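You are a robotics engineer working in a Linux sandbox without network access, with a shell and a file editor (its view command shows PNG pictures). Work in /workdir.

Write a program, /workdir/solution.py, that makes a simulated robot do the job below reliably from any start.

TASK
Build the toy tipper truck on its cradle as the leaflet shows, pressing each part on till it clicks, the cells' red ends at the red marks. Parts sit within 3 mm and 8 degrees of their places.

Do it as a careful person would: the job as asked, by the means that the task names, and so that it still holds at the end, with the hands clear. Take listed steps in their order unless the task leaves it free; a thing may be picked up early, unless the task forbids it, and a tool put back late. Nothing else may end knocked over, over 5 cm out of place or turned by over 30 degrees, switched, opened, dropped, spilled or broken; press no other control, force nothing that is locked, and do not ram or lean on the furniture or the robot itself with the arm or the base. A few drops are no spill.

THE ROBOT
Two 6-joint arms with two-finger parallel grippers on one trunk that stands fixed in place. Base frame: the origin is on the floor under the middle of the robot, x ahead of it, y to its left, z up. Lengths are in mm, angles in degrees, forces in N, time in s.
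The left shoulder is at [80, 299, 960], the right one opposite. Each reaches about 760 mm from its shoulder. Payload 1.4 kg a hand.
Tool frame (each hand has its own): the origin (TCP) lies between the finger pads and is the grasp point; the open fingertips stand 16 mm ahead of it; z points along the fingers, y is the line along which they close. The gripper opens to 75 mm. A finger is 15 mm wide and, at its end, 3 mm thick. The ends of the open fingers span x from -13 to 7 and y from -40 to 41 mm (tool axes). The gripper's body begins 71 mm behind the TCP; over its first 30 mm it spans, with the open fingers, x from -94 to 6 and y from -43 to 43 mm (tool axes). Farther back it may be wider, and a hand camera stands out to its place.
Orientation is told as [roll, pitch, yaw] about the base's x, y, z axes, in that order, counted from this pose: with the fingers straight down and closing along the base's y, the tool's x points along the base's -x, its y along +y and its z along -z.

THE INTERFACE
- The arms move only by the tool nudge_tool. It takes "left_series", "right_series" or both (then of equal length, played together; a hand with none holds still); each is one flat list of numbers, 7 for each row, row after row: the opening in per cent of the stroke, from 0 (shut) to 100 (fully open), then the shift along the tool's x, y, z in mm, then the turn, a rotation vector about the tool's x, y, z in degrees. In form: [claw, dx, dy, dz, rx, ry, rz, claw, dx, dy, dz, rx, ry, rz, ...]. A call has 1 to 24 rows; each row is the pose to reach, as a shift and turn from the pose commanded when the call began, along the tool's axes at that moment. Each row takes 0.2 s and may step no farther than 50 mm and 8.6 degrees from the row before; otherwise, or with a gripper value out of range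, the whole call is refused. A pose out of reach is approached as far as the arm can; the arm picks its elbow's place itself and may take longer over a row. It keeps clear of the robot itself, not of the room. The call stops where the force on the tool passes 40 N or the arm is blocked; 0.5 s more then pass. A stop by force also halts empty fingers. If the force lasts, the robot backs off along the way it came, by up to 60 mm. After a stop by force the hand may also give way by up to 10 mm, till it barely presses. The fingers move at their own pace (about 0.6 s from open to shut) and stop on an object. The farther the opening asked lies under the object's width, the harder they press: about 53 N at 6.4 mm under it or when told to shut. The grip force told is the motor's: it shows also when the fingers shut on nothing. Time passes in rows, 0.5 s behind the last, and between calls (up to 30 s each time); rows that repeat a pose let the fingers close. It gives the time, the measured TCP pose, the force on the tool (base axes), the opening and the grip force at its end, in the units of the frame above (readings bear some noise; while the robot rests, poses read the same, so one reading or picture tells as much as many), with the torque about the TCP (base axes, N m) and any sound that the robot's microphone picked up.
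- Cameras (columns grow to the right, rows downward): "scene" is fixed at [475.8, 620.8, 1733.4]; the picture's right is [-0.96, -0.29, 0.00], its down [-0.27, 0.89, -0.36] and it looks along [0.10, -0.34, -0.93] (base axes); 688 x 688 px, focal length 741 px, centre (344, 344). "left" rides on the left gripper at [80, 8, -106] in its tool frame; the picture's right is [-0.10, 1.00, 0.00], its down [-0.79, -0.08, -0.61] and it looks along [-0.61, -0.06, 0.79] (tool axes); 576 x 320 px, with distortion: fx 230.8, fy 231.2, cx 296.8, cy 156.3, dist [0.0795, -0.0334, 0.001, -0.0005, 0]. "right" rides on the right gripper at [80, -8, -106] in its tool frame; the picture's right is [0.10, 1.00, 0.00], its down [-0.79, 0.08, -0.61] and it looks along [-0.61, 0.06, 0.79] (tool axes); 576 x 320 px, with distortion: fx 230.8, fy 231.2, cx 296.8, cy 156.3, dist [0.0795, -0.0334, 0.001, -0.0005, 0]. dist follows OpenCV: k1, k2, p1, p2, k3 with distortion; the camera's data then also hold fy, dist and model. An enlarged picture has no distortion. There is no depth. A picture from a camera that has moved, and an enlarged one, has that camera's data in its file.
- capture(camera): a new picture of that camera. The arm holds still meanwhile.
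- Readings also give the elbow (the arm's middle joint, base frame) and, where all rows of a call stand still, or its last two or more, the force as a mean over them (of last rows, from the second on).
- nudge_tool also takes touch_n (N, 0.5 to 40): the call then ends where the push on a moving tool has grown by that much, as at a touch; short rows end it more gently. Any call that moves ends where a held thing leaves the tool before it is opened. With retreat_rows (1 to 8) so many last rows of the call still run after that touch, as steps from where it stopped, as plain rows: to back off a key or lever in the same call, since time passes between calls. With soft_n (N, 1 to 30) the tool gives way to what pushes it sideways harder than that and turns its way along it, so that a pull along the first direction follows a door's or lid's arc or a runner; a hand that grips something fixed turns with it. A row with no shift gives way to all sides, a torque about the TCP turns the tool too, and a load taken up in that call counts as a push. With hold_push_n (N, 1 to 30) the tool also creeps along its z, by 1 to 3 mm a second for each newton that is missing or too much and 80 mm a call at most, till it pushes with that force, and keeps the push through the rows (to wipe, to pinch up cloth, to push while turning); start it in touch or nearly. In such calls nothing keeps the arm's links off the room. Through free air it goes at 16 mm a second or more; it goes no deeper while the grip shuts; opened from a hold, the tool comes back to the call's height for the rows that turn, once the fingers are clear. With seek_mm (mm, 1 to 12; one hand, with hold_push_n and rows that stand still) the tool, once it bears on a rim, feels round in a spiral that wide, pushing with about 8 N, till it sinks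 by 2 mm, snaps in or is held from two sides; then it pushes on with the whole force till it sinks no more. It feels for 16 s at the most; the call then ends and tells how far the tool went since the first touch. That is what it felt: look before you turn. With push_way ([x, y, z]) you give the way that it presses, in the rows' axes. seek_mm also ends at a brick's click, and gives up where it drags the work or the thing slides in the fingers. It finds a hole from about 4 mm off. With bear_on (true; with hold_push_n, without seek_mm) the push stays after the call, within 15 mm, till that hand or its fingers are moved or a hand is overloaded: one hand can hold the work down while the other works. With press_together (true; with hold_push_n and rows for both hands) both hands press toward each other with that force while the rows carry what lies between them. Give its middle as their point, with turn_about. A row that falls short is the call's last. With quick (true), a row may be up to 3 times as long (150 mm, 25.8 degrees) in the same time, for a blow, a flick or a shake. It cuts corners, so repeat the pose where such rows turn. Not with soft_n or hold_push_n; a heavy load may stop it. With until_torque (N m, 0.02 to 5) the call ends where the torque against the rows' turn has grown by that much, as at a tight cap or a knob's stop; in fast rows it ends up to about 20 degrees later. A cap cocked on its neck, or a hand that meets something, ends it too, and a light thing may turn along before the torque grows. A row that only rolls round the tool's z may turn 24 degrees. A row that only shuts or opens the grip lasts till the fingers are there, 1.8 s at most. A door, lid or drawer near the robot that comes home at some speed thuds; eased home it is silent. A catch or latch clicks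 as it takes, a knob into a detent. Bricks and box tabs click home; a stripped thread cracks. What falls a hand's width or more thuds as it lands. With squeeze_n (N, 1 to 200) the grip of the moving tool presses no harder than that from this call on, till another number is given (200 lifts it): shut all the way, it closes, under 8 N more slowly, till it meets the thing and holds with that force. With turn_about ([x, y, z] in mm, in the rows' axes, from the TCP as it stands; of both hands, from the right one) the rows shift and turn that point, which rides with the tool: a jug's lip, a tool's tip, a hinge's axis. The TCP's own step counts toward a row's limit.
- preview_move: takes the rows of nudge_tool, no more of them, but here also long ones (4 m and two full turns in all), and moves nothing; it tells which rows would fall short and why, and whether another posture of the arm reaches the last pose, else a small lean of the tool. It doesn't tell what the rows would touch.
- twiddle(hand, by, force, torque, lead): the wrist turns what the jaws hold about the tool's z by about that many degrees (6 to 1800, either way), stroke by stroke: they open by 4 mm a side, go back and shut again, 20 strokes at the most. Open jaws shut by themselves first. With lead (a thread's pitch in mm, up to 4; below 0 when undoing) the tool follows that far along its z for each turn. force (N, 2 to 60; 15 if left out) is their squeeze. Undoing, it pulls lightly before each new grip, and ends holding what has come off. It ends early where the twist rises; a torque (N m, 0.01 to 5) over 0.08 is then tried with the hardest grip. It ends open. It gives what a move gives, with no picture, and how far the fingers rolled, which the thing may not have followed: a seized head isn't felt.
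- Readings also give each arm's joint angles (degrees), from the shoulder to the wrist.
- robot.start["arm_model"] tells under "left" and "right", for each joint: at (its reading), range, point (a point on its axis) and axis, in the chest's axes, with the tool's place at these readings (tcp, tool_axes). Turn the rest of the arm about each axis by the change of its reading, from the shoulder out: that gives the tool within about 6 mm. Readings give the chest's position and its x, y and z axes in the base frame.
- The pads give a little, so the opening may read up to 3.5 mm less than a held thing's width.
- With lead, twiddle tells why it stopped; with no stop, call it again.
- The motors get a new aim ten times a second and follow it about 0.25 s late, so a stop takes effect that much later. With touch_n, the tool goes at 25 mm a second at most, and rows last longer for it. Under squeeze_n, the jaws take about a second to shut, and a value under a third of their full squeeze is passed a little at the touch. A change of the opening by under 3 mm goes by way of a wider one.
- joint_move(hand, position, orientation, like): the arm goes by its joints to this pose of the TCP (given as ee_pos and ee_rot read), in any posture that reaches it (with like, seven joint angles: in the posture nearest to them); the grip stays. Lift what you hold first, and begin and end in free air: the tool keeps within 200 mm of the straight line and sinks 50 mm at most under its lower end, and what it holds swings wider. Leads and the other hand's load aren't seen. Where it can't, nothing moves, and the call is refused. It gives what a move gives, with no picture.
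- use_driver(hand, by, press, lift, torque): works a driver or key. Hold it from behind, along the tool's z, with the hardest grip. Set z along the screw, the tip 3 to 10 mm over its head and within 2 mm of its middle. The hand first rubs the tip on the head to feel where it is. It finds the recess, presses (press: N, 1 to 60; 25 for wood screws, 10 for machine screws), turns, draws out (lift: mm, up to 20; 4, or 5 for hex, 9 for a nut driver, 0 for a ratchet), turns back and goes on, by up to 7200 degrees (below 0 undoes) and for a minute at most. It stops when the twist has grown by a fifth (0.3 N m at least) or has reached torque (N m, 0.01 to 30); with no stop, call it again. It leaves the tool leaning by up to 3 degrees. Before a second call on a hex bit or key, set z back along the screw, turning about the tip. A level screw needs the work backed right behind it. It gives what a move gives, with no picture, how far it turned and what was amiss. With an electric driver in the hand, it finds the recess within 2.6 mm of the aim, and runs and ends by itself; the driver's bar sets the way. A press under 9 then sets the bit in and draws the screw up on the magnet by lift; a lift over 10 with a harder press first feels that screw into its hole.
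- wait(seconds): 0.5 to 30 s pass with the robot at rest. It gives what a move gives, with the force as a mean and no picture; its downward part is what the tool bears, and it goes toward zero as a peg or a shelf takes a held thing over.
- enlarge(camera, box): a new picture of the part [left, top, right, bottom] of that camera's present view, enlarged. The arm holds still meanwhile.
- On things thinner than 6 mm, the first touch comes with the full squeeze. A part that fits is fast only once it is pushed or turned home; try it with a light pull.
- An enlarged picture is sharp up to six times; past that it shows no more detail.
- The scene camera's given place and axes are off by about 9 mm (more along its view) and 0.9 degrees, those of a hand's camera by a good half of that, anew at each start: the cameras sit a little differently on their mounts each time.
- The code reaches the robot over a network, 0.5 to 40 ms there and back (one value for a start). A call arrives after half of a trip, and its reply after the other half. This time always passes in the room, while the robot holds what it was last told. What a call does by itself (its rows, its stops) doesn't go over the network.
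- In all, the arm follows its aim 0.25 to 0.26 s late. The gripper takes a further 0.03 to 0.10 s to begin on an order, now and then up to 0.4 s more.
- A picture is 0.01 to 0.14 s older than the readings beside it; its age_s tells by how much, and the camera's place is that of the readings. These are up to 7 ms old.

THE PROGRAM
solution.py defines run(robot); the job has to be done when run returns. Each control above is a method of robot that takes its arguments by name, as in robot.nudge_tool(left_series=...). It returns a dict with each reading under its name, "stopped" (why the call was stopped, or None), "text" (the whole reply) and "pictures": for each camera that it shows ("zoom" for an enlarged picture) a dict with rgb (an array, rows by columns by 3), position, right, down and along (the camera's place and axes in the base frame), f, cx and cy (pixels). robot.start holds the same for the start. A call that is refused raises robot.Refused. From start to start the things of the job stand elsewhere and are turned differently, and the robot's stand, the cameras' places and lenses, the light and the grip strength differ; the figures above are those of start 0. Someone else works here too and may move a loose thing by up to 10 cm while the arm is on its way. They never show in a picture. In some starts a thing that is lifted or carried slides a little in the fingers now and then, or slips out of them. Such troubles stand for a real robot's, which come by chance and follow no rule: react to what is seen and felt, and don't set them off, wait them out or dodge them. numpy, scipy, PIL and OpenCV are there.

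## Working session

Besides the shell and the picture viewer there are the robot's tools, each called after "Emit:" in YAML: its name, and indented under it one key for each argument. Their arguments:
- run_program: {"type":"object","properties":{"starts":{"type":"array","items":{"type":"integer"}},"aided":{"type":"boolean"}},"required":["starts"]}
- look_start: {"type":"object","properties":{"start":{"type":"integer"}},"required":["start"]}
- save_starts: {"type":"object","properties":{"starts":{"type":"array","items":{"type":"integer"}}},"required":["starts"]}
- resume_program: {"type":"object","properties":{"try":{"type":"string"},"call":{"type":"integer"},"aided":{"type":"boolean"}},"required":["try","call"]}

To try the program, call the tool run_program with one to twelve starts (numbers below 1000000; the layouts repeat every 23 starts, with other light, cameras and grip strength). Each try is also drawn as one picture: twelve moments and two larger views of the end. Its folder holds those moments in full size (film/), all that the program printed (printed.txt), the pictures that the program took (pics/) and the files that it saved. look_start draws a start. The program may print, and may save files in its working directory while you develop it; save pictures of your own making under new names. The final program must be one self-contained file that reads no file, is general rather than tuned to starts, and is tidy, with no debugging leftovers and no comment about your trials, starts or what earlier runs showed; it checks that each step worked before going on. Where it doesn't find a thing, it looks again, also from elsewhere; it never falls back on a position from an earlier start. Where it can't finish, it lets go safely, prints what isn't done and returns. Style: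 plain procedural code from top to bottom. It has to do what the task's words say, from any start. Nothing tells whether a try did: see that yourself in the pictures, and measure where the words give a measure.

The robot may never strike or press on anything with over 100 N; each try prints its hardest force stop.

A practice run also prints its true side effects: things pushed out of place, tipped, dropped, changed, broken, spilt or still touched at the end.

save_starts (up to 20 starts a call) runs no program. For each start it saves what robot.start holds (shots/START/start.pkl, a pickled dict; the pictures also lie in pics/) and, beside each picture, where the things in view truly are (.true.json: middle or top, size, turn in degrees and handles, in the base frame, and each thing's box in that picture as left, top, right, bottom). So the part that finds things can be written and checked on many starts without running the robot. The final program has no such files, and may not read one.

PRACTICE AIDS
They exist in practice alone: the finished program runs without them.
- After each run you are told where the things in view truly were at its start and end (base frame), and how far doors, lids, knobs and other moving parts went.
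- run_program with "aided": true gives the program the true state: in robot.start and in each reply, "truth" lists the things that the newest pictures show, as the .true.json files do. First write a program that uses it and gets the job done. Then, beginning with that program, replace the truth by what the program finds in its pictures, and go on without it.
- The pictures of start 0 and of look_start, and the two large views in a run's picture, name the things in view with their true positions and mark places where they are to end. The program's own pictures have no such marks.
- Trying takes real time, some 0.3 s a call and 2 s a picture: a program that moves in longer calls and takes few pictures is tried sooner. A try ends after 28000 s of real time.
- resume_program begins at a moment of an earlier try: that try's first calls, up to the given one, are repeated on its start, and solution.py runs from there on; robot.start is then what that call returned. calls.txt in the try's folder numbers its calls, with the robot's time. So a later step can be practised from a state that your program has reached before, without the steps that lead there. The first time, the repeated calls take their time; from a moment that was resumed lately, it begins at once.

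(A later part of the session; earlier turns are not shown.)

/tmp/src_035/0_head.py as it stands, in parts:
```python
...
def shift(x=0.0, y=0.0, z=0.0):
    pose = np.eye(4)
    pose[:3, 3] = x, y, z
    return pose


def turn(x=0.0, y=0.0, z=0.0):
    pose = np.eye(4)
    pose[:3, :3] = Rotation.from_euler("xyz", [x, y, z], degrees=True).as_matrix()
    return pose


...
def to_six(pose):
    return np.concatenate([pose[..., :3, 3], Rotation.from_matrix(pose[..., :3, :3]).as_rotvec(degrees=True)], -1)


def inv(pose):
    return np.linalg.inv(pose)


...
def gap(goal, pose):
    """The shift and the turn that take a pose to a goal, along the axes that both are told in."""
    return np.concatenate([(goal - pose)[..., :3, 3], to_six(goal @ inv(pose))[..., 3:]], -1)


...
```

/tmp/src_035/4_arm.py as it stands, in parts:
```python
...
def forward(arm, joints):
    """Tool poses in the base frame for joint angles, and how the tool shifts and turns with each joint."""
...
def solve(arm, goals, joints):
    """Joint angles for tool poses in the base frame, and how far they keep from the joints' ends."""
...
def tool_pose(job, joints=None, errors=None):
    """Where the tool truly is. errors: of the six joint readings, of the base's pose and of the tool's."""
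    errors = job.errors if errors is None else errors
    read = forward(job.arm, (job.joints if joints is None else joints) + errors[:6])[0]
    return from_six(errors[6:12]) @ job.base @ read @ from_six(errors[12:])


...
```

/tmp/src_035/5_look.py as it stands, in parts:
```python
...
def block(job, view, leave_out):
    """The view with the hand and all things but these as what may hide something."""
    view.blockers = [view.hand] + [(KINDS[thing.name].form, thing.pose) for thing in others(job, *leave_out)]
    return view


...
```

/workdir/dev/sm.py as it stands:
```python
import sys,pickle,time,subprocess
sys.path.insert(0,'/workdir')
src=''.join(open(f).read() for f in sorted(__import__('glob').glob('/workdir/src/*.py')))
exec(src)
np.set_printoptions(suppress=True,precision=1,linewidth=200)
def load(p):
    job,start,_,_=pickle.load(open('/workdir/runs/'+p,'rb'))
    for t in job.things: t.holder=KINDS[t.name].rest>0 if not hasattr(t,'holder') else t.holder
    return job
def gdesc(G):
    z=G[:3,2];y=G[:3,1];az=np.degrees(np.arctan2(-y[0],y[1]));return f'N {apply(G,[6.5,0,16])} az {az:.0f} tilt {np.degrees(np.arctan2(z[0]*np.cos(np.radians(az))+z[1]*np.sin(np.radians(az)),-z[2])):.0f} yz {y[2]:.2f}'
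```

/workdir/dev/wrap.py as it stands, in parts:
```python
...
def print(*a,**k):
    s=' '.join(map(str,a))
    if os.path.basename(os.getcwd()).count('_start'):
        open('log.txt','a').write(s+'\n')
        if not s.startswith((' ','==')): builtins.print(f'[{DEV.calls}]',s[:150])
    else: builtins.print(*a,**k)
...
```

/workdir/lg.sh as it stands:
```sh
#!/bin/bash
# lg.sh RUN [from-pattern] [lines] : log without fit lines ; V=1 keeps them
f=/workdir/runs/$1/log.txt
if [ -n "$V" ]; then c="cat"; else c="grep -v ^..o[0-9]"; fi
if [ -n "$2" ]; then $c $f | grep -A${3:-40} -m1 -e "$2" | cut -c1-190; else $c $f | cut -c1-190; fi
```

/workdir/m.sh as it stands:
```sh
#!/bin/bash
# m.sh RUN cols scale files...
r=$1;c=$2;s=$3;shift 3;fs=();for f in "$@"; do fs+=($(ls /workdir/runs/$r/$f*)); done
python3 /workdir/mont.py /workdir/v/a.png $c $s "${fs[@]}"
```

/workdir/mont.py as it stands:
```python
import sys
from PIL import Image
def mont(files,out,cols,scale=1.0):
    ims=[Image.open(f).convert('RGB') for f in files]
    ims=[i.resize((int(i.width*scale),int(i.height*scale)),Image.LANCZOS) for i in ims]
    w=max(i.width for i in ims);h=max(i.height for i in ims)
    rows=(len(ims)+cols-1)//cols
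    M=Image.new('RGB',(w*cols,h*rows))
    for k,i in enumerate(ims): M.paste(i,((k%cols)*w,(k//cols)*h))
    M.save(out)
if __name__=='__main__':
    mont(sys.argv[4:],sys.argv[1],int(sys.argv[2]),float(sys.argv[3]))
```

Emit:
run_program:
  starts: [4,7,8,10]
  aided: true

```text
start 4: the program ran to its end; ended at 112 s after 44 calls; force stops 0; side effects: none; picture: runs/036_start4/film.png
truly, at the start (base frame, mm): truck chassis middle [536.0, 224.0, 765.0], turned -136.0 degrees; drive gearbox middle [508.0, 350.0, 759.0], turned -57.0 degrees; front axle middle [394.0, 270.0, 755.0], turned -53.0 degrees; truck wheel middle [439.0, 73.0, 776.0], turned -135.0 degrees; truck wheel middle [382.0, 17.0, 776.0], turned -135.0 degrees; truck wheel middle [482.0, 30.0, 776.0], turned -135.0 degrees; truck wheel middle [425.0, -26.0, 776.0], turned -135.0 degrees; pen cell middle [365.0, 169.0, 761.0], turned -135.0 degrees; pen cell middle [393.0, 142.0, 761.0], turned -135.0 degrees; battery cover middle [584.0, 433.0, 758.0], turned -148.0 degrees; truck cab middle [638.0, 331.0, 776.0], turned -133.0 degrees; roof beacon middle [687.0, 364.0, 756.0], turned -105.0 degrees; tipper bed middle [751.0, 303.0, 769.0], turned -145.0 degrees
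truly, at the end (base frame, mm): truck chassis middle [536.0, 224.0, 765.0], turned -136.0 degrees; drive gearbox middle [508.0, 350.0, 759.0], turned -57.0 degrees; front axle middle [394.0, 270.0, 755.0], turned -53.0 degrees; truck wheel middle [439.0, 73.0, 776.0], turned -135.0 degrees; truck wheel middle [382.0, 17.0, 776.0], turned -135.0 degrees; truck wheel middle [482.0, 30.0, 776.0], turned -135.0 degrees; truck wheel middle [425.0, -26.0, 776.0], turned -135.0 degrees; pen cell middle [365.0, 169.0, 761.0], turned -135.0 degrees; pen cell middle [393.0, 142.0, 761.0], turned -135.0 degrees; battery cover middle [584.0, 433.0, 758.0], turned -148.0 degrees; truck cab middle [638.0, 331.0, 776.0], turned -133.0 degrees; roof beacon middle [687.0, 364.0, 756.0], turned -105.0 degrees; tipper bed middle [751.0, 303.0, 769.0], turned -145.0 degrees
[44] Not fitted: chassis, axle, gearbox, cell, cell, cover, wheel, wheel, wheel, wheel, cab, bed, beacon

start 7: the program crashed; ended at 6 s after 4 calls; force stops 0; side effects: tk front is still touched; picture: runs/036_start7/film.png
truly, at the start (base frame, mm): truck chassis middle [536.0, 240.0, 765.0], turned -124.0 degrees; drive gearbox middle [516.0, 360.0, 759.0], turned -44.0 degrees; front axle middle [391.0, 256.0, 755.0], turned -57.0 degrees; truck wheel middle [439.0, 73.0, 776.0], turned -135.0 degrees; truck wheel middle [382.0, 17.0, 776.0], turned -135.0 degrees; truck wheel middle [482.0, 30.0, 776.0], turned -135.0 degrees; truck wheel middle [425.0, -26.0, 776.0], turned -135.0 degrees; pen cell middle [365.0, 169.0, 761.0], turned -135.0 degrees; pen cell middle [384.0, 133.0, 761.0], turned -135.0 degrees; battery cover middle [602.0, 432.0, 758.0], turned -159.0 degrees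; truck cab middle [692.0, 377.0, 776.0], turned -142.0 degrees; roof beacon middle [740.0, 452.0, 756.0], turned -157.0 degrees; tipper bed middle [745.0, 309.0, 769.0], turned -134.0 degrees
truly, at the end (base frame, mm): truck chassis middle [536.0, 240.0, 765.0], turned -124.0 degrees; drive gearbox middle [516.0, 360.0, 759.0], turned -44.0 degrees; front axle middle [390.0, 256.0, 755.0], turned -56.0 degrees; truck wheel middle [439.0, 73.0, 776.0], turned -135.0 degrees; truck wheel middle [382.0, 17.0, 776.0], turned -135.0 degrees; truck wheel middle [482.0, 30.0, 776.0], turned -135.0 degrees; truck wheel middle [425.0, -26.0, 776.0], turned -135.0 degrees; pen cell middle [365.0, 169.0, 761.0], turned -135.0 degrees; pen cell middle [384.0, 133.0, 761.0], turned -135.0 degrees; battery cover middle [602.0, 432.0, 758.0], turned -159.0 degrees; truck cab middle [692.0, 377.0, 776.0], turned -142.0 degrees; roof beacon middle [740.0, 452.0, 756.0], turned -157.0 degrees; tipper bed middle [745.0, 309.0, 769.0], turned -134.0 degrees
Traceback (most recent call last):
  File "solution.py", line 2127, in run
    else: DEV.verbose=False;airtest(robot)
                            ~~~~~~~^^^^^^^
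  File "solution.py", line 2110, in airtest
    n=DEV.calls;lead=settle(job,at(15),way,0.8,3.5);s=f'sp{spin} e{job.joints[2]:.0f} n{DEV.calls-n} set{err(15)}'
                     ~~~~~~^^^^^^^^^^^^^^^^^^^^^^^^
  File "solution.py", line 798, in settle
    path = line(job, shift(*-way * [12, 12, 26]) @ goal, goal, job.joints, 7)
  File "solution.py", line 787, in line
    raise Trouble("the hand can't reach there")
<run_path>.Trouble: the hand can't reach there

start 8: the program crashed; ended at 1 s after 3 calls; force stops 0; side effects: none; picture: runs/036_start8/film.png
truly, at the start (base frame, mm): truck chassis middle [532.0, 250.0, 765.0], turned -130.0 degrees; drive gearbox middle [511.0, 369.0, 759.0], turned -57.0 degrees; front axle middle [438.0, 278.0, 755.0], turned -61.0 degrees; truck wheel middle [439.0, 73.0, 776.0], turned -135.0 degrees; truck wheel middle [382.0, 17.0, 776.0], turned -135.0 degrees; truck wheel middle [482.0, 30.0, 776.0], turned -135.0 degrees; truck wheel middle [425.0, -26.0, 776.0], turned -135.0 degrees; pen cell middle [365.0, 169.0, 761.0], turned -135.0 degrees; pen cell middle [393.0, 142.0, 761.0], turned -135.0 degrees; battery cover middle [641.0, 431.0, 758.0], turned -145.0 degrees; truck cab middle [694.0, 369.0, 776.0], turned -133.0 degrees; roof beacon middle [722.0, 418.0, 756.0], turned -144.0 degrees; tipper bed middle [781.0, 346.0, 769.0], turned -137.0 degrees
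truly, at the end (base frame, mm): truck chassis middle [532.0, 250.0, 765.0], turned -130.0 degrees; drive gearbox middle [511.0, 369.0, 759.0], turned -57.0 degrees; front axle middle [438.0, 278.0, 755.0], turned -61.0 degrees; truck wheel middle [439.0, 73.0, 776.0], turned -135.0 degrees; truck wheel middle [382.0, 17.0, 776.0], turned -135.0 degrees; truck wheel middle [482.0, 30.0, 776.0], turned -135.0 degrees; truck wheel middle [425.0, -26.0, 776.0], turned -135.0 degrees; pen cell middle [365.0, 169.0, 761.0], turned -135.0 degrees; pen cell middle [393.0, 142.0, 761.0], turned -135.0 degrees; battery cover middle [641.0, 431.0, 758.0], turned -145.0 degrees; truck cab middle [694.0, 369.0, 776.0], turned -133.0 degrees; roof beacon middle [722.0, 418.0, 756.0], turned -144.0 degrees; tipper bed middle [781.0, 346.0, 769.0], turned -137.0 degrees
Traceback (most recent call last):
  File "solution.py", line 757, in jump
    take_readings(job, job.robot.joint_move(hand="left", position=pose[:3, 3].tolist(), orientation=angles.tolist(),
                       ~~~~~~~~~~~~~~~~~~~~^^^^^^^^^^^^^^^^^^^^^^^^^^^^^^^^^^^^^^^^^^^^^^^^^^^^^^^^^^^^^^^^^^^^^^^^^
  File "solution.py", line 1899, in f
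    o=getattr(s.r,n)(**k)
Refused: it found no way there; nothing moved

During handling of the above exception, another exception occurred:

Traceback (most recent call last):
  File "solution.py", line 2127, in run
    else: DEV.verbose=False;airtest(robot)
                            ~~~~~~~^^^^^^^
  File "solution.py", line 2107, in airtest
    jump(job,reach(job,shift(z=20)@at(22))[0])
    ~~~~^^^^^^^^^^^^^^^^^^^^^^^^^^^^^^^^^^^^^^
  File "solution.py", line 760, in jump
    return send(job, [joints])
  File "solution.py", line 728, in send
    take_readings(job, job.robot.nudge_tool(left_series=series.ravel().tolist(), **options))
                       ~~~~~~~~~~~~~~~~~~~~^^^^^^^^^^^^^^^^^^^^^^^^^^^^^^^^^^^^^^^^^^^^^^^^
  File "solution.py", line 1899, in f
    o=getattr(s.r,n)(**k)
Refused: row 1 steps farther than a row can; nothing moved

start 10: the program crashed; ended at 6 s after 4 calls; force stops 0; side effects: none; picture: runs/036_start10/film.png
truly, at the start (base frame, mm): truck chassis middle [547.0, 250.0, 765.0], turned -134.0 degrees; drive gearbox middle [493.0, 334.0, 759.0], turned -35.0 degrees; front axle middle [412.0, 257.0, 755.0], turned -60.0 degrees; truck wheel middle [439.0, 73.0, 776.0], turned -135.0 degrees; truck wheel middle [382.0, 17.0, 776.0], turned -135.0 degrees; truck wheel middle [482.0, 30.0, 776.0], turned -135.0 degrees; truck wheel middle [425.0, -26.0, 776.0], turned -135.0 degrees; pen cell middle [365.0, 169.0, 761.0], turned -135.0 degrees; pen cell middle [393.0, 142.0, 761.0], turned -135.0 degrees; battery cover middle [630.0, 446.0, 758.0], turned -140.0 degrees; truck cab middle [674.0, 365.0, 776.0], turned -138.0 degrees; roof beacon middle [738.0, 422.0, 756.0], turned -107.0 degrees; tipper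 bed middle [759.0, 314.0, 769.0], turned -141.0 degrees
truly, at the end (base frame, mm): truck chassis middle [547.0, 250.0, 765.0], turned -134.0 degrees; drive gearbox middle [493.0, 334.0, 759.0], turned -35.0 degrees; front axle middle [412.0, 257.0, 755.0], turned -60.0 degrees; truck wheel middle [439.0, 73.0, 776.0], turned -135.0 degrees; truck wheel middle [382.0, 17.0, 776.0], turned -135.0 degrees; truck wheel middle [482.0, 30.0, 776.0], turned -135.0 degrees; truck wheel middle [425.0, -26.0, 776.0], turned -135.0 degrees; pen cell middle [365.0, 169.0, 761.0], turned -135.0 degrees; pen cell middle [393.0, 142.0, 761.0], turned -135.0 degrees; battery cover middle [630.0, 446.0, 758.0], turned -140.0 degrees; truck cab middle [674.0, 365.0, 776.0], turned -138.0 degrees; roof beacon middle [738.0, 422.0, 756.0], turned -107.0 degrees; tipper bed middle [759.0, 314.0, 769.0], turned -141.0 degrees
Traceback (most recent call last):
  File "solution.py", line 2127, in run
    else: DEV.verbose=False;airtest(robot)
                            ~~~~~~~^^^^^^^
  File "solution.py", line 2110, in airtest
    n=DEV.calls;lead=settle(job,at(15),way,0.8,3.5);s=f'sp{spin} e{job.joints[2]:.0f} n{DEV.calls-n} set{err(15)}'
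                     ~~~~~~^^^^^^^^^^^^^^^^^^^^^^^^
  File "solution.py", line 798, in settle
    path = line(job, shift(*-way * [12, 12, 26]) @ goal, goal, job.joints, 7)
  File "solution.py", line 787, in line
    raise Trouble("the hand can't reach there")
<run_path>.Trouble: the hand can't reach there
```

```bash
cd /workdir; V=1 ./lg.sh 036_start4 'travel' 20 | cut -c1-260;  grep travel runs/036_start4/log.txt | cut -c130-330; grep -n "reach(job" src/*.py | cut -c1-150
```

```text
 travel[21] goal [  8.1  32.6  80.7  32.9  67.1 -30.3] got [  7.9  32.4  81.1  32.4  66.9 -30.3] read [7.9, 32.4, 0.0, 81.0, 32.5, 66.9, -30.3] errors [0. 0. 0. 0. 0. 0. 0. 0. 0. 0. 0. 0. 0.
  o002 calibrate_eye share 0.59 n 1571 d [ 4.9 -0.6 -6.4  0.4 -0.   0. ] 2.0s
 travel[29] goal [10.8 41.8 59.6 63.8 87.5 -9.2] got [10.7 42.  59.4 64.2 87.6 -9.4] read [10.7, 42.0, 0.0, 59.5, 64.2, 87.6, -9.4] errors [0. 0. 0. 0. 0. 0. 0. 0. 0. 0. 0. 0. 0. 0. 0. 0. 0.
  o003 locate_hand share 0.49 n 381 d [ -5.3  15.  -18.3  -3.9  -3.1  -0.8] 1.2s
 travel[32] goal [ 11.1  60.3  40.9  59.5  83.4 -13.7] got [ 11.2  60.5  39.6  60.   83.5 -13.6] read [11.2, 60.5, 0.0, 39.5, 60.0, 83.5, -13.7] errors [ -0.2  -2.   -1.2  -1.3   0.4   0.2  
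  o004 locate_hand share 0.33 n 477 d [ 1.3  8.   6.7  0.1 -0.2 -0.3] 0.9s
 travel[36] goal [ 15.4  79.4  22.1  84.1 118.4  53.3] got [ 15.6  82.8  20.1  87.6 118.1  53.2] read [15.6, 82.8, 0.0, 20.1, 87.6, 118.1, 53.2] errors [ -1.2   2.   -4.1  -2.   -0.2  -1.5  
  o005 locate_hand share 0.08 n 122 d [ 0.4  0.2  1.2 -0.  -0.2  0. ] 0.7s
 travel[40] goal [  8.1  43.   76.7  39.4  58.8 -46.2] got [  8.2  42.5  79.2  38.7  58.8 -46.1] read [8.2, 42.5, 0.0, 79.1, 38.7, 58.8, -46.1] errors [ -1.2   2.   -4.1  -2.   -0.2  -1.5  2
  o006 locate_hand share 0.48 n 538 d [-10.    2.6  -1.5   0.2  -0.1   0.5] 1.0s
== CK ready call 41 clock 104.2 real 161
 travel[44] goal [-66.6   2.1  97.9  80.   90.   -6.6] got [-66.2   1.9  98.1  80.5  90.1  -6.2] read [-66.2, 1.9, 0.0, 98.1, 80.4, 90.1, -6.2] errors [ -1.1   2.4  -1.7  -5.   -0.1  -1.8  3
Not fitted: chassis, axle, gearbox, cell, cell, cover, wheel, wheel, wheel, wheel, cab, bed, beacon
, 66.9, -30.3] errors [0. 0. 0. 0. 0. 0. 0. 0. 0. 0. 0. 0. 0. 0. 0. 0. 0. 0.]
4] errors [0. 0. 0. 0. 0. 0. 0. 0. 0. 0. 0. 0. 0. 0. 0. 0. 0. 0.]
0, 83.5, -13.7] errors [ -0.2  -2.   -1.2  -1.3   0.4   0.2  13.4 -22.5  -3.5   0.1   0.1   0.3   0.5  -0.   -0.1  -0.1  -0.3  -0. ]
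6, 118.1, 53.2] errors [ -1.2   2.   -4.1  -2.   -0.2  -1.5  24.1 -31.5   8.7  -0.1   0.    1.6   1.4  -1.   -2.4  -0.1  -0.7   0.2]
, 58.8, -46.1] errors [ -1.2   2.   -4.1  -2.   -0.2  -1.5  24.1 -31.5   8.7  -0.1   0.    1.6   1.4  -1.   -2.4  -0.1  -0.7   0.2]
4, 90.1, -6.2] errors [ -1.1   2.4  -1.7  -5.   -0.1  -1.8  30.3 -37.6  22.9  -0.1  -0.    1.6  -3.3  -2.3  -0.3   0.3  -0.5   0.3]
src/4_arm.py:63:def reach(job, goals, near=None):
src/4_arm.py:150:    joints, room = reach(job, np.array([start @ from_six(way * (k + 1) / count) for k in range(count)]), near)
src/6_plan.py:39:        higher, room = reach(job, goal, joints)
src/6_plan.py:138:    joints, room = reach(job, tools)
src/6_plan.py:142:    before, room_before = reach(job, shift(*-18 * way) @ tools, joints)
src/6_plan.py:215:def out_of_reach(job, thing):
src/6_plan.py:235:        if out_of_reach(job, thing) and here.max() > -2:
src/7_survey.py:109:            travel(job, reach(job, hand_pose(anchor, azimuth, tilt))[0])
src/7_survey.py:224:    travel(job, reach(job, tools[marks.argmax()])[0])
src/7_survey.py:269:        travel(job, reach(job, hand_pose(anchor, azimuth, tilt))[0])
src/8_job.py:118:    joints = reach(job, goal, job.joints)[0]
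src/8_job.py:167:    by_the_tips = lie and out_of_reach(job, thing)
src/9_run.py:24:        travel(job, reach(job, hand_pose((20, -10, 150), 90, tilt))[0])
```

```bash
cd /workdir; cat > /tmp/a.py <<'E'
exec(open('/workdir/dev/sm.py').read())
import glob
WB0=shift(601,175.8,748)@turn(z=-135)
for f in ['036_start4/ck_ready.pkl']+[f[len('/workdir/runs/'):] for f in sorted(glob.glob('/workdir/runs/03[345]_*/ck_ready.pkl'))]:
    job=load(f)
    print(f[:12],'base',to_six(job.base@WB0)[[0,1,2,5]],'err',job.errors[:6],job.errors[6:12],job.errors[12:])
for f in sorted(glob.glob('/workdir/runs/035_*/ck_cover1.pkl')):
    job=load(f[len('/workdir/runs/'):])
    print(f[14:26],'base',to_six(job.base@WB0)[[0,1,2,5]],'err',job.errors[:6],job.errors[6:12],job.errors[12:])
E
python3 /tmp/a.py; ./m.sh 036_start4 2 1 o001 o003 o004 o005 o006
```

```text
036_start4/c base [-3.9 20.4 -8.8  0.4] err [-1.1  2.4 -1.7 -5.  -0.1 -1.8] [ 30.3 -37.6  22.9  -0.1  -0.    1.6] [-3.3 -2.3 -0.3  0.3 -0.5  0.3]
033_start1/c base [ 21.6 -13.6 -13.7  -0.9] err [-1.1  0.9 -2.   3.4 -1.1 -1.1] [-20.1  17.9  11.2  -0.2   0.1   0.4] [-0.4 -1.5  1.2 -0.1  0.3  0.2]
033_start26/ base [  8.4  -9.1 -15.9  -1.3] err [-0.7  0.3  0.3  0.3 -1.2  1.2] [-8.2 11.4 19.2 -0.1  0.   1.2] [ 0.3 -0.7 -0.6 -0.   0.4 -0.1]
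033_start28/ base [-0.9 -7.1 17.3 -0.7] err [-0.4  0.6  1.1 -0.4  0.3  1.5] [ 1.6 12.5 -7.9  0.   0.   0.8] [-0.3 -0.9 -1.6 -0.1  0.  -0.2]
033_start9/c base [ 3.2 -2.8 23.8  0.7] err [ 0.3  1.2 -0.   0.3 -0.6 -3.9] [ -6.7   3.8 -15.2  -0.1   0.1  -0.4] [-0.5  0.2  0.  -0.3  0.3  0.4]
034_start1/c base [ 21.6 -13.6 -13.7  -0.9] err [-0.9  1.5 -2.9  3.7 -1.  -1.1] [-21.2  15.7  11.7  -0.2   0.1   0.5] [-0.2 -2.1  0.8 -0.1  0.4  0.2]
034_start25/ base [-14.2   1.5  -0.6   0.4] err [ 0.6  0.6  0.2 -0.2  1.7  1. ] [13.7 -0.6  6.9 -0.1  0.1 -0.1] [-0.8 -1.5 -0.2 -0.4  0.2 -0. ]
034_start49/ base [1.3 0.4 9.2 0.5] err [-0.1  0.7  0.9 -0.3 -1.   1.1] [-6.   0.3 -0.5 -0.  -0.   0.1] [-0.2 -0.4 -0.7 -0.1  0.2 -0.1]
034_start51/ base [-19.2  -6.   -4.3   0.6] err [ 0.4  0.6  1.  -0.   0.   1.5] [11.   7.3 13.2 -0.   0.   0.3] [-0.8 -1.8 -1.2 -0.4  0.  -0.1]
035_start10/ base [-11.   -1.4  13.6   1.1] err [ 0.4  1.2  0.1 -0.7 -1.1 -0.1] [ 5.  -3.  -3.7 -0.   0.  -0.2] [-0.9 -1.5 -1.3 -0.3  0.1  0. ]
035_start11/ base [  7.8 -11.7   0.1  -0.3] err [-0.3  0.8 -0.6  2.4 -1.1 -3.4] [-10.5  16.7   1.8  -0.1   0.   -0.1] [-1.1  0.9  0.5 -0.3  0.5  0.3]
035_start2/c base [-13.3  -3.5  11.8  -1.5] err [0.  0.4 0.3 0.1 1.7 0.9] [16.4  8.3 -6.5 -0.   0.1  1.1] [-0.3 -1.3 -0.7 -0.4  0.1 -0.1]
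035_start6/c base [ -7.7 -10.8  -5.8  -1.2] err [ 0.4  2.3 -1.1 -4.3  1.9  1.2] [26.8 -4.  19.8 -0.2  0.1  0.7] [-2.5  3.1 -1.1  0.1  0.5 -0.3]
035_start7/c base [-11.3  11.9  12.    0.2] err [ 0.4  0.9  0.4 -0.1  2.  -0.6] [11.7 -7.7 -3.3 -0.1  0.1 -0.2] [-1.  -1.4 -0.8 -0.3  0.1  0.1]
035_start71/ base [11.9  5.5  3.6 -0.9] err [-0.3  0.3  0.8 -0.6  1.8  0.9] [-4.1  0.6  2.5 -0.1  0.1  0.5] [-0.1 -0.3 -0.6 -0.   0.3 -0.1]
035_start8/c base [-18.5  -0.6  28.1   1.6] err [ 1.   1.3  0.1  1.5  1.  -3.6] [  8.8   3.6 -20.3   0.    0.   -0. ] [-1.7  0.5 -0.9  0.1  0.1  0.4]
035_start10/ base [-11.   -1.4  13.6   1.1] err [ 0.4  1.3 -0.3 -0.5 -1.3  0.7] [ 4.1 -4.6 -4.6 -0.2  0.5 -0.2] [-1.1 -0.7 -1.4 -0.1  0.1 -0. ]
035_start11/ base [  7.8 -11.7   0.1  -0.3] err [-0.5  1.7 -2.4  3.3 -0.9 -3.3] [-9.1 15.4 -0.  -0.   0.   0.3] [-2.  -0.8 -1.2  0.1  0.6  0.4]
035_start2/c base [-13.3  -3.5  11.8  -1.5] err [ 0.1  1.  -0.3 -0.3  1.8  1.6] [17.4  5.3 -5.7  0.   0.2  1.2] [-1.4 -0.9 -2.2 -0.1  0.2 -0.1]
035_start6/c base [ -7.7 -10.8  -5.8  -1.2] err [-0.1  2.5 -2.8 -3.2  1.9  1.2] [27.  -0.9 17.3  0.1  0.1  1. ] [-1.3  1.4  0.3  0.5  0.6 -0.2]
035_start7/c base [-11.3  11.9  12.    0.2] err [ 0.3  1.1  0.4 -0.6  2.1 -0.6] [13.2 -8.7 -1.9  0.1  0.2 -0.2] [-1.3 -0.9 -0.8 -0.   0.3  0.1]
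035_start71/ base [11.9  5.5  3.6 -0.9] err [-0.2  0.5  0.2 -0.3  1.8  1.2] [-4.9 -0.5  0.7  0.   0.1  0.1] [-0.8 -0.3 -1.6  0.   0.4 -0.1]
035_start8/c base [-18.5  -0.6  28.1   1.6] err [ 1.2  1.4 -0.6  1.9  0.9 -3.3] [  6.8   1.  -20.8   0.1   0.1  -0.4] [-0.9 -0.5  0.1 -0.1  0.1  0.3]
```

View /workdir/v/a.png

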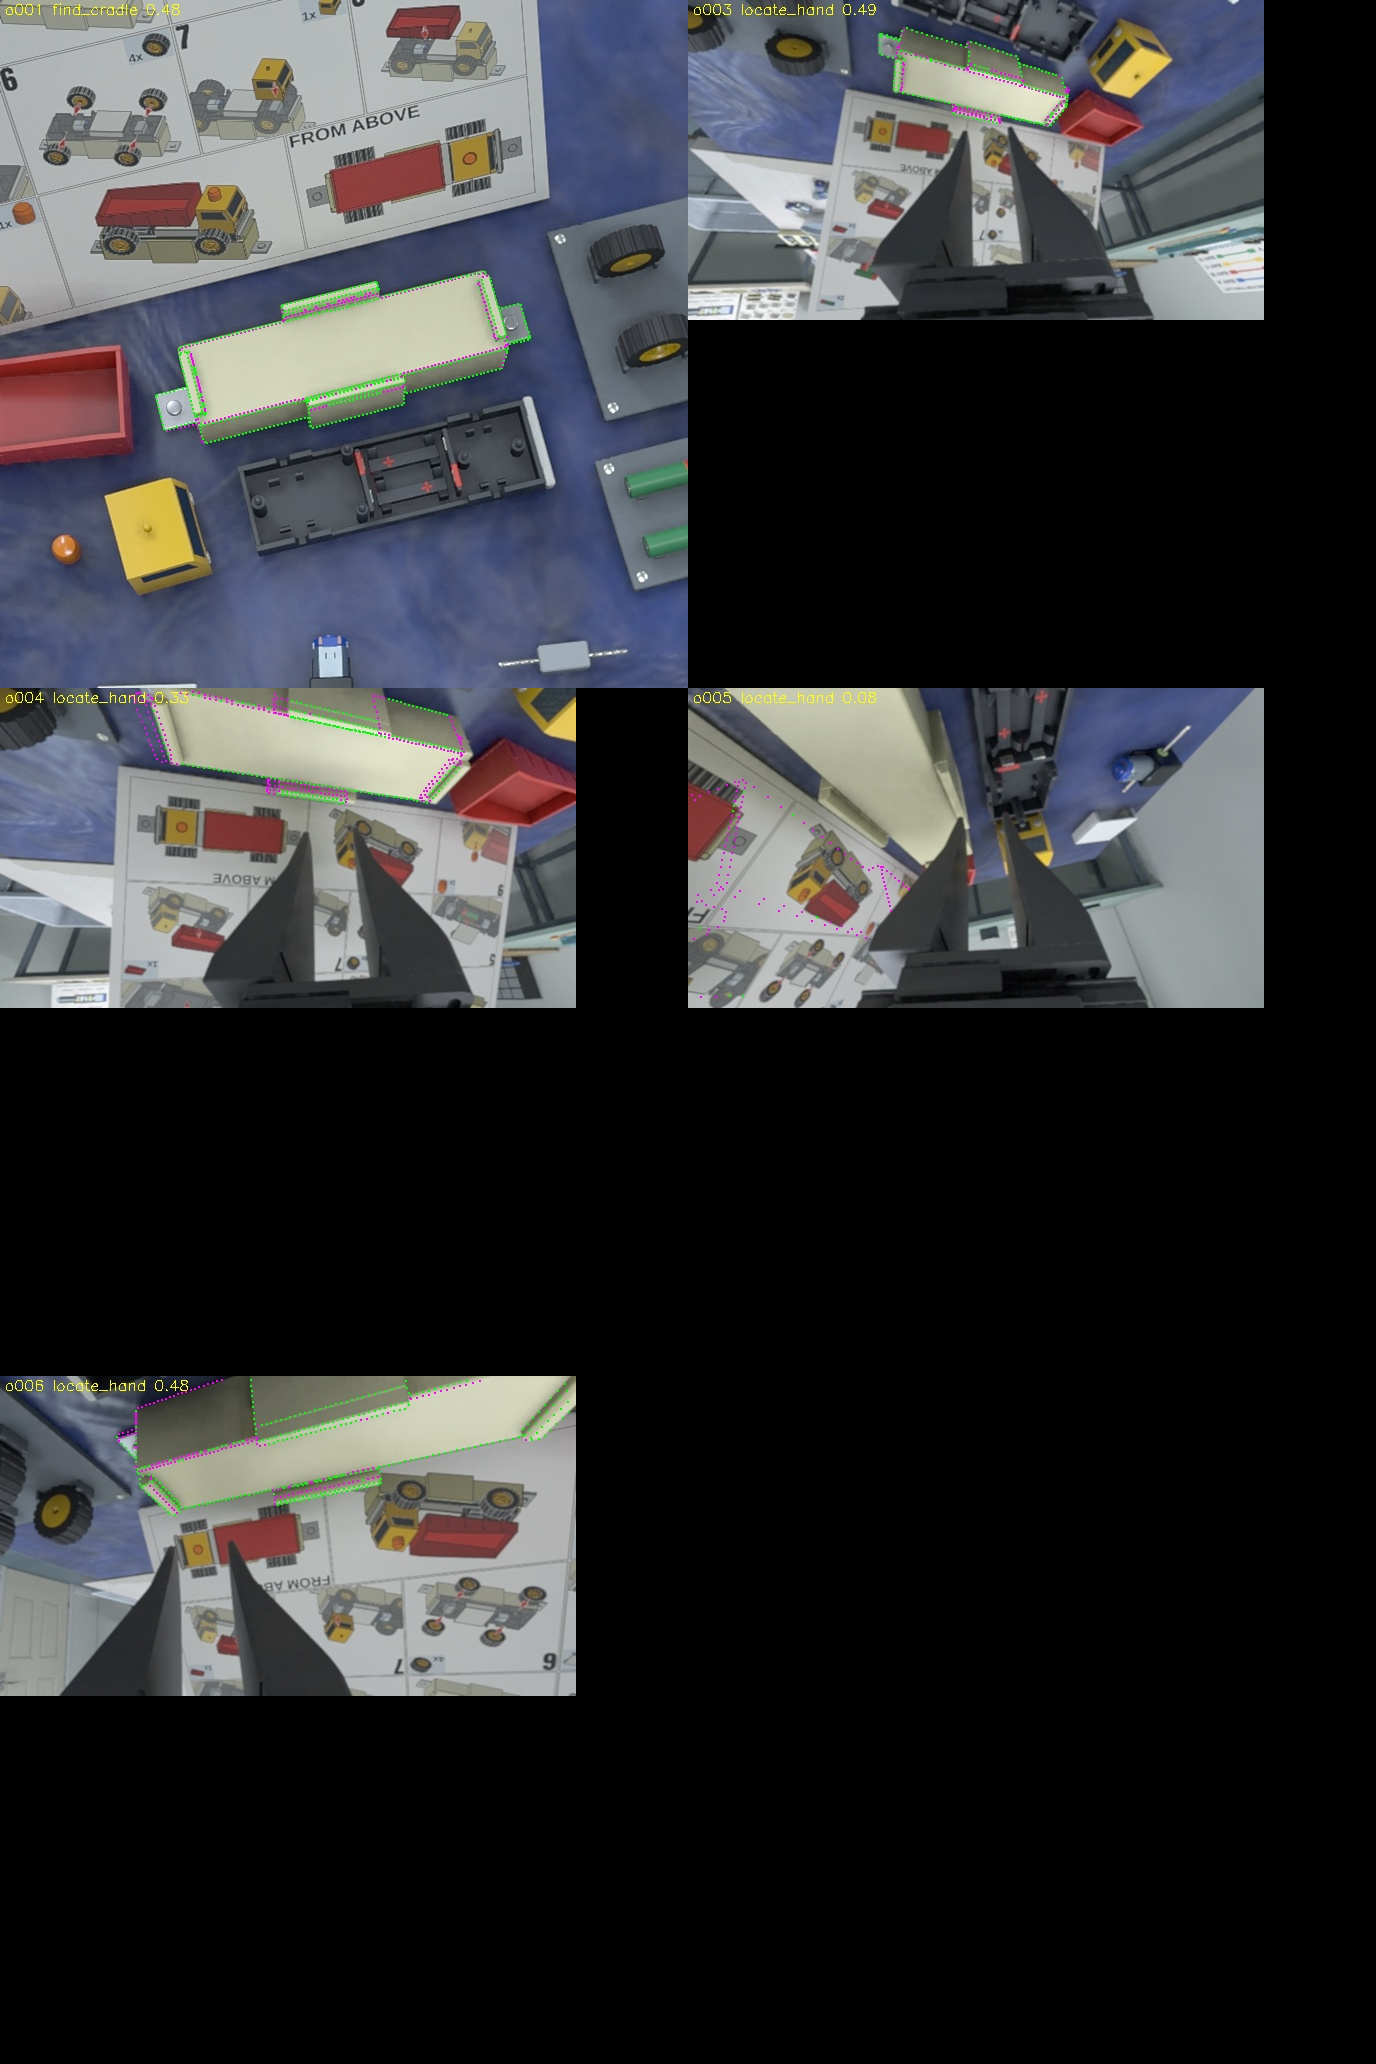

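```bash
cd /workdir; cat > /tmp/a.py <<'E'
exec(open('/workdir/dev/sm.py').read())
import glob,os
WB0=shift(601,175.8,748)@turn(z=-135)
for r in ('035_start6','035_start11','034_start1','035_start8','035_start2'):
  for f in sorted(glob.glob(f'/workdir/runs/{r}/ck_*.pkl'),key=os.path.getmtime):
    n=f.split('ck_')[1][:-4]
    if n.startswith(('seek','stuck','cell2','axle','gear')): continue
    job=load(f[len('/workdir/runs/'):])
    read=inv(WB0)@forward(job.arm,job.joints)[0];T=tool_pose(job)
    print(r,f'{n:9s}','q',job.joints.round(),'W',gap(T,read),'tool',to_six(inv(read)@T))
E
python3 /tmp/a.py
```

```text
035_start6 ready     q [  7.  41.  82.  32.  57. -46.] W [4.7 0.3 7.  0.5 2.4 1.1] tool [-5.6 -4.7 -4.2 -2.6  0.2  0.8]
035_start6 chassis1  q [ 22.  61.  43.  66. 120.  63.] W [6.5 2.3 6.8 3.6 2.7 0.9] tool [ 1.9 -1.9 -9.3  2.5 -2.7 -2.8]
035_start6 cell1     q [ 18.  60.  44.  62. 118.  58.] W [4.7 2.1 7.  3.6 2.8 1.2] tool [ 0.3 -1.9 -8.5  2.3 -2.8 -2.9]
035_start6 cover1    q [ 20.  62.  41.  63. 122.  59.] W [5.2 1.9 7.8 3.7 2.7 1.2] tool [-0.3 -1.5 -9.5  2.2 -2.7 -3.2]
035_start6 wheel1    q [  1.  59.  48.  50.  66. -41.] W [ 2.8 -1.6  6.   0.8  2.4  1.3] tool [-1.9 -3.1 -5.8 -2.7 -0.7  0.2]
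035_start6 wheel2    q [ 10.  35.  94.  21.  68. -30.] W [ 3.6 -0.   8.9  0.8  2.2  1.6] tool [-5.3 -3.9 -7.  -2.8 -0.8  0.1]
035_start6 wheel3    q [  4.  73.  37.  29.  60. -30.] W [10.8 -2.2  8.1  1.6  2.  -0.1] tool [ -4.7 -10.8  -6.8  -1.2  -1.6   1.6]
035_start11 ready     q [  8.  36.  89.  25.  61. -41.] W [-0.7  1.  -3.9 -1.6  0.3 -3.4] tool [1.9 0.9 3.5 2.3 1.6 2.5]
035_start11 chassis1  q [ 22.  56.  50.  60. 116.  68.] W [-1.4 -5.8 -4.8 -3.9 -2.6 -3.4] tool [ 0.6  5.9  4.7 -2.   2.6  4.8]
035_start11 cell1     q [ 18.  58.  47.  60. 115.  64.] W [-0.4 -5.7 -4.5 -3.7 -2.7 -3.4] tool [ 1.3  5.9  4.  -1.8  2.7  4.7]
035_start11 cover1    q [ 20.  57.  47.  58. 118.  65.] W [-1.  -4.9 -4.6 -3.9 -2.4 -3. ] tool [ 1.2  5.1  4.2 -1.8  2.4  4.6]
035_start11 wheel1    q [  1.  51.  62.  38.  68. -35.] W [-1.6 -1.4 -3.1 -2.  -0.2 -3. ] tool [2.9 1.6 1.7 1.8 2.  2.4]
035_start11 wheel2    q [ 12.  30. 101.  13.  71. -24.] W [-3.2 -0.9 -4.1 -2.8  0.4 -3. ] tool [3.1 3.3 2.6 1.5 2.8 2.6]
035_start11 wheel3    q [ 14.  38.  92.  58. 130. 110.] W [ 6.  -1.7 -3.  -3.  -4.8 -2.7] tool [ 3.8  5.7 -0.  -2.5  1.4  5.6]
034_start1 ready     q [  8.  36.  88.  25.  60. -43.] W [-1.7 -0.9 -2.9 -1.5 -1.  -0.9] tool [ 3.   1.4  1.3  1.6  1.2 -0.2]
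034_start1 chassis1  q [ 22.  57.  49.  61. 115.  66.] W [-3.6 -3.9 -3.5 -2.4 -2.1 -0.8] tool [-1.7  3.9  4.7 -1.9  2.1  1.8]
034_start1 cell1     q [ 18.  61.  41.  64. 114.  61.] W [-3.2 -5.6 -2.4 -2.2 -2.3 -0.7] tool [-1.9  5.6  3.6 -1.7  2.3  1.6]
034_start1 cover1    q [ 20.  58.  45.  60. 118.  62.] W [-4.4 -4.7 -3.3 -2.3 -2.2 -0.6] tool [-2.1  4.8  5.  -1.7  2.2  1.6]
034_start1 wheel1    q [  1.  49.  66.  35.  67. -38.] W [-2.1 -2.5 -2.4 -1.1 -1.5 -0.6] tool [ 3.4  2.   0.5  1.6  1.1 -0.3]
034_start1 wheel2    q [ 12.  32.  98.  16.  72. -26.] W [-3.1 -2.6 -2.5 -2.  -1.  -0.8] tool [3.6 3.1 0.4 1.3 2.  0.1]
034_start1 wheel3    q [ 22.  56.  52.  46.  87. -24.] W [-2.1 -2.3 -4.9 -2.2 -1.4 -1.3] tool [4.2 1.5 3.8 1.9 2.  0.9]
034_start1 wheel4    q [  7.  61.  47.  34.  72. -33.] W [-0.9 -0.1 -6.9 -1.7 -1.4 -1.4] tool [ 4.6 -0.   5.2  2.   1.6  0.3]
034_start1 cab1      q [ 29.  47.  63.  53. 131.  70.] W [-6.5 -3.7 -3.7 -3.3 -1.8 -0.8] tool [-2.2  3.8  7.  -1.9  1.8  2.8]
034_start1 bed1      q [ 20.  58.  48.  52. 131.  58.] W [-5.5 -4.9 -7.7 -3.1 -2.5 -0.8] tool [ 1.7  4.7  9.4 -1.6  2.5  2.8]
034_start1 beacon1   q [21. 26. 96. 12. 99. 10.] W [-6.2 -2.9 -6.1 -2.8 -1.1 -1.4] tool [3.4 6.8 5.2 0.4 2.9 1.5]
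035_start8 ready     q [  7.  37.  88.  25.  58. -42.] W [-1.   2.3 -4.8 -2.2  1.4 -1.9] tool [1.7 1.6 4.9 0.6 2.5 2. ]
035_start8 chassis1  q [ 21.  55.  53.  58. 112.  67.] W [-1.8 -3.2 -2.9 -4.5 -0.3 -2.7] tool [-0.6  3.3  3.3 -2.9  0.3  4.4]
035_start8 cell1     q [ 17.  58.  46.  62. 112.  64.] W [-1.9 -4.2 -1.6 -4.5 -0.5 -3.3] tool [-1.4  4.1  2.1 -2.7  0.4  4.9]
035_start8 cover1    q [13. 44. 70. 33. 88.  2.] W [-2.7 -1.2 -5.  -3.8  1.  -2.5] tool [ 2.2  3.1  4.3 -1.1  2.7  3.6]
035_start8 wheel1    q [  1.  51.  64.  38.  67. -36.] W [-2.   0.9 -4.4 -2.6  0.7 -2.2] tool [1.7 2.  4.1 0.6 2.6 2.2]
035_start8 wheel2    q [ 12.  31.  99.  16.  70. -24.] W [-4.4 -0.3 -4.4 -2.9  1.5 -1.9] tool [ 2.7  4.5  3.2 -0.1  2.9  2.4]
035_start8 wheel3    q [ 21.  56.  53.  46.  85. -22.] W [-3.6 -0.4 -5.1 -3.4  1.1 -2.4] tool [ 2.6  3.1  4.7 -0.   3.2  2.9]
035_start8 wheel4    q [  3.  57.  58.  22.  60. -25.] W [-0.3  4.4 -9.1 -2.7  1.4 -2.2] tool [4.2 0.4 9.2 0.6 2.7 2.5]
035_start8 cab1      q [ 30.  45.  67.  51. 134.  73.] W [-5.3 -0.3 -0.8 -5.1  0.1 -2. ] tool [-3.1  0.2  4.4 -2.1 -0.2  5. ]
035_start8 bed1      q [ 17.  59.  40.  58. 122.  59.] W [-1.7 -1.6 -2.5 -4.8 -0.5 -2.4] tool [ 0.1  1.7  3.  -2.4  0.5  4.9]
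035_start8 beacon1   q [ 20.  23. 103.   4.  96.  10.] W [-5.8  0.9 -6.3 -4.5  1.4 -1.1] tool [ 2.   4.6  7.  -1.8  2.9  3.5]
035_start2 ready     q [  7.  38.  85.  29.  58. -46.] W [ 2.3 -0.5 -0.5 -1.7  0.5  1.5] tool [ 0.2 -2.4  0.4 -1.   1.8 -1.1]
035_start2 chassis1  q [ 20.  58.  46.  64. 112.  63.] W [ 1.1  2.2  1.4 -0.8  1.3  1.2] tool [ 0.4 -2.2 -1.7 -1.3 -1.3 -0.7]
035_start2 cell1     q [ 16.  64.  36.  68. 111.  59.] W [ 0.7  1.4  1.8 -0.7  1.3  1.2] tool [-0.2 -1.4 -1.9 -1.2 -1.3 -0.8]
035_start2 cover1    q [ 20.  59.  46.  60. 119.  59.] W [ 0.7  2.   2.5 -0.3  1.4  1.6] tool [-0.8 -2.  -2.4 -1.1 -1.4 -1.1]
035_start2 wheel1    q [  1.  54.  58.  42.  66. -41.] W [ 1.2 -1.   0.1 -1.8  0.4  1.9] tool [ 0.7 -1.2 -0.6 -1.4  1.8 -1.4]
035_start2 wheel2    q [ 11.  33.  96.  19.  68. -30.] W [ 0.7 -0.7  0.7 -1.6  0.6  2. ] tool [ 0.1 -0.7 -0.9 -1.6  1.6 -1.3]
035_start2 wheel3    q [ 20.  57.  52.  47.  83. -27.] W [ 4.   0.3 -0.9 -1.4  0.8  1.4] tool [-0.3 -4.   0.7 -1.2  1.6 -0.8]
035_start2 wheel4    q [  6.  63.  44.  37.  69. -36.] W [ 4.3  1.6 -3.1 -1.7  0.1  1.8] tool [ 0.4 -4.6  3.1 -1.1  1.9 -1.1]
035_start2 cab1      q [ 29.  48.  63.  54. 132.  67.] W [-0.1  2.   3.8 -0.2  1.7  1.1] tool [-2.8 -2.  -2.6 -1.  -1.7 -0.6]
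035_start2 bed1      q [ 18.  60.  38.  62. 122.  57.] W [ 0.   1.3  2.2 -0.7  1.3  1.3] tool [-1.3 -1.3 -1.7 -1.3 -1.3 -0.6]
035_start2 beacon1   q [20. 30. 88. 21. 95.  6.] W [ 0.8 -0.2  1.8 -0.8  0.1  2.1] tool [-0.7 -0.6 -1.7 -1.8  0.6 -1.2]
```

```bash
cd /workdir; cat > /tmp/a.py <<'E'
exec(open('/workdir/dev/sm.py').read())
import glob,os
WB0=shift(601,175.8,748)@turn(z=-135)
D={}
for r in sorted(glob.glob('/workdir/runs/03[1345]_*')):
  r=r.split('/')[-1];rows=[]
  for f in sorted(glob.glob(f'/workdir/runs/{r}/ck_*.pkl'),key=os.path.getmtime):
    n=f.split('ck_')[1][:-4]
    if n.startswith(('seek','stuck')): continue
    try: job=load(f[len('/workdir/runs/'):])
    except Exception as e: continue
    P,J=forward(job.arm,job.joints);read=inv(WB0)@P;T=tool_pose(job);R=inv(WB0)[:3,:3]
    rows.append((job.joints,gap(T,read),np.vstack([R@J[:3],R@J[3:]]),read))
  if len(rows)>=10: D[r]=rows
pickle.dump(D,open('/tmp/D.pk','wb'))
def fitm(rows,cols,prior):
    A=np.vstack([cols(*x) for x in rows]);y=np.concatenate([x[1] for x in rows]);w=np.tile([1,1,1,3,3,3],len(rows))
    A_=A*w[:,None];H=A_.T@A_+np.diag(1/np.array(prior,float)**2);p=np.linalg.solve(H,A_.T@(y*w));res=(y-A@p).reshape(-1,6)
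    ev=((res*[1,1,1,3,3,3])**2).sum()+((p/prior)**2).sum()+np.linalg.slogdet(H)[1]+2*np.log(prior).sum()
    return p,np.sqrt(np.median((res[:,:3]**2).sum(1))),np.sqrt(np.median((res[:,3:]**2).sum(1))),ev
def tool(read): return np.block([[read[:3,:3],np.zeros((3,3))],[np.zeros((3,3)),read[:3,:3]]])
for r,rows in D.items():
    out=f'{r:12s}'
    for s in (1,.6,.4,.25,0):
        p,a,b,ev=fitm(rows,lambda q,g,J,rd:np.c_[J*np.array([s,s,s,1,1,1])[:,None],tool(rd),np.eye(6)[:,:3]],[3]*6+[2]*3+[.5]*3+[1.5]*3)
        out+=f' | s{s}: {a:.1f} {b:.2f} {ev:.0f}'
        if s==1: p1=p
    print(out,p1[:6])
E
python3 /tmp/a.py
```

```text
031_start3   | s1: 0.9 0.26 110 | s0.6: 1.1 0.26 106 | s0.4: 1.1 0.26 105 | s0.25: 1.2 0.26 106 | s0: 1.3 0.26 112 [-0.4  0.7 -0.4  0.9 -1.   1.4]
031_start5   | s1: 1.4 0.29 145 | s0.6: 1.5 0.30 139 | s0.4: 1.6 0.31 138 | s0.25: 1.6 0.30 138 | s0: 1.6 0.30 141 [-0.1  0.9 -1.   1.4  0.2  2.2]
031_start9   | s1: 1.0 0.19 85 | s0.6: 0.9 0.17 81 | s0.4: 0.9 0.17 81 | s0.25: 0.9 0.17 82 | s0: 1.3 0.18 87 [-0.1  1.  -1.3  1.6 -0.4 -4. ]
033_start26  | s1: 0.8 0.33 89 | s0.6: 1.0 0.33 88 | s0.4: 1.1 0.32 90 | s0.25: 1.1 0.33 92 | s0: 1.2 0.33 101 [-0.7  0.4 -0.6  1.1 -1.1  1.5]
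033_start9   | s1: 1.1 0.24 107 | s0.6: 1.3 0.25 105 | s0.4: 1.5 0.25 106 | s0.25: 1.6 0.25 109 | s0: 1.6 0.21 114 [-0.   0.8 -0.8  1.4 -0.5 -4.1]
034_start1   | s1: 1.3 0.31 131 | s0.6: 1.6 0.29 127 | s0.4: 1.7 0.30 130 | s0.25: 1.8 0.30 135 | s0: 2.0 0.29 154 [-0.6  0.9 -0.9  2.3 -1.1 -1.3]
035_start10  | s1: 1.2 0.26 106 | s0.6: 1.3 0.27 105 | s0.4: 1.3 0.26 104 | s0.25: 1.3 0.25 103 | s0: 1.6 0.24 109 [-0.3  0.7 -0.5  0.1 -0.7  0.5]
035_start11  | s1: 1.4 0.29 108 | s0.6: 1.5 0.29 101 | s0.4: 1.6 0.30 102 | s0.25: 1.7 0.30 107 | s0: 1.8 0.29 125 [-0.6  1.3 -1.3  2.4 -1.2 -4. ]
035_start2   | s1: 1.2 0.24 99 | s0.6: 1.4 0.23 102 | s0.4: 1.4 0.23 107 | s0.25: 1.5 0.23 112 | s0: 1.7 0.22 123 [ 0.7  0.5 -0.7  0.6  2.   1.6]
035_start6   | s1: 1.3 0.37 230 | s0.6: 1.4 0.27 174 | s0.4: 1.3 0.25 155 | s0.25: 1.3 0.25 148 | s0: 1.6 0.24 160 [ 0.9 -0.6  0.2 -2.8  1.8  1.8]
035_start7   | s1: 1.1 0.15 86 | s0.6: 0.9 0.16 89 | s0.4: 1.1 0.16 96 | s0.25: 1.4 0.16 104 | s0: 1.8 0.16 123 [ 0.7  0.7 -0.4  0.5  2.3 -0.3]
035_start8   | s1: 1.3 0.23 136 | s0.6: 1.6 0.23 138 | s0.4: 1.8 0.24 148 | s0.25: 1.9 0.23 159 | s0: 2.2 0.22 190 [ 0.3  1.1 -1.5  3.   1.1 -3. ]
```

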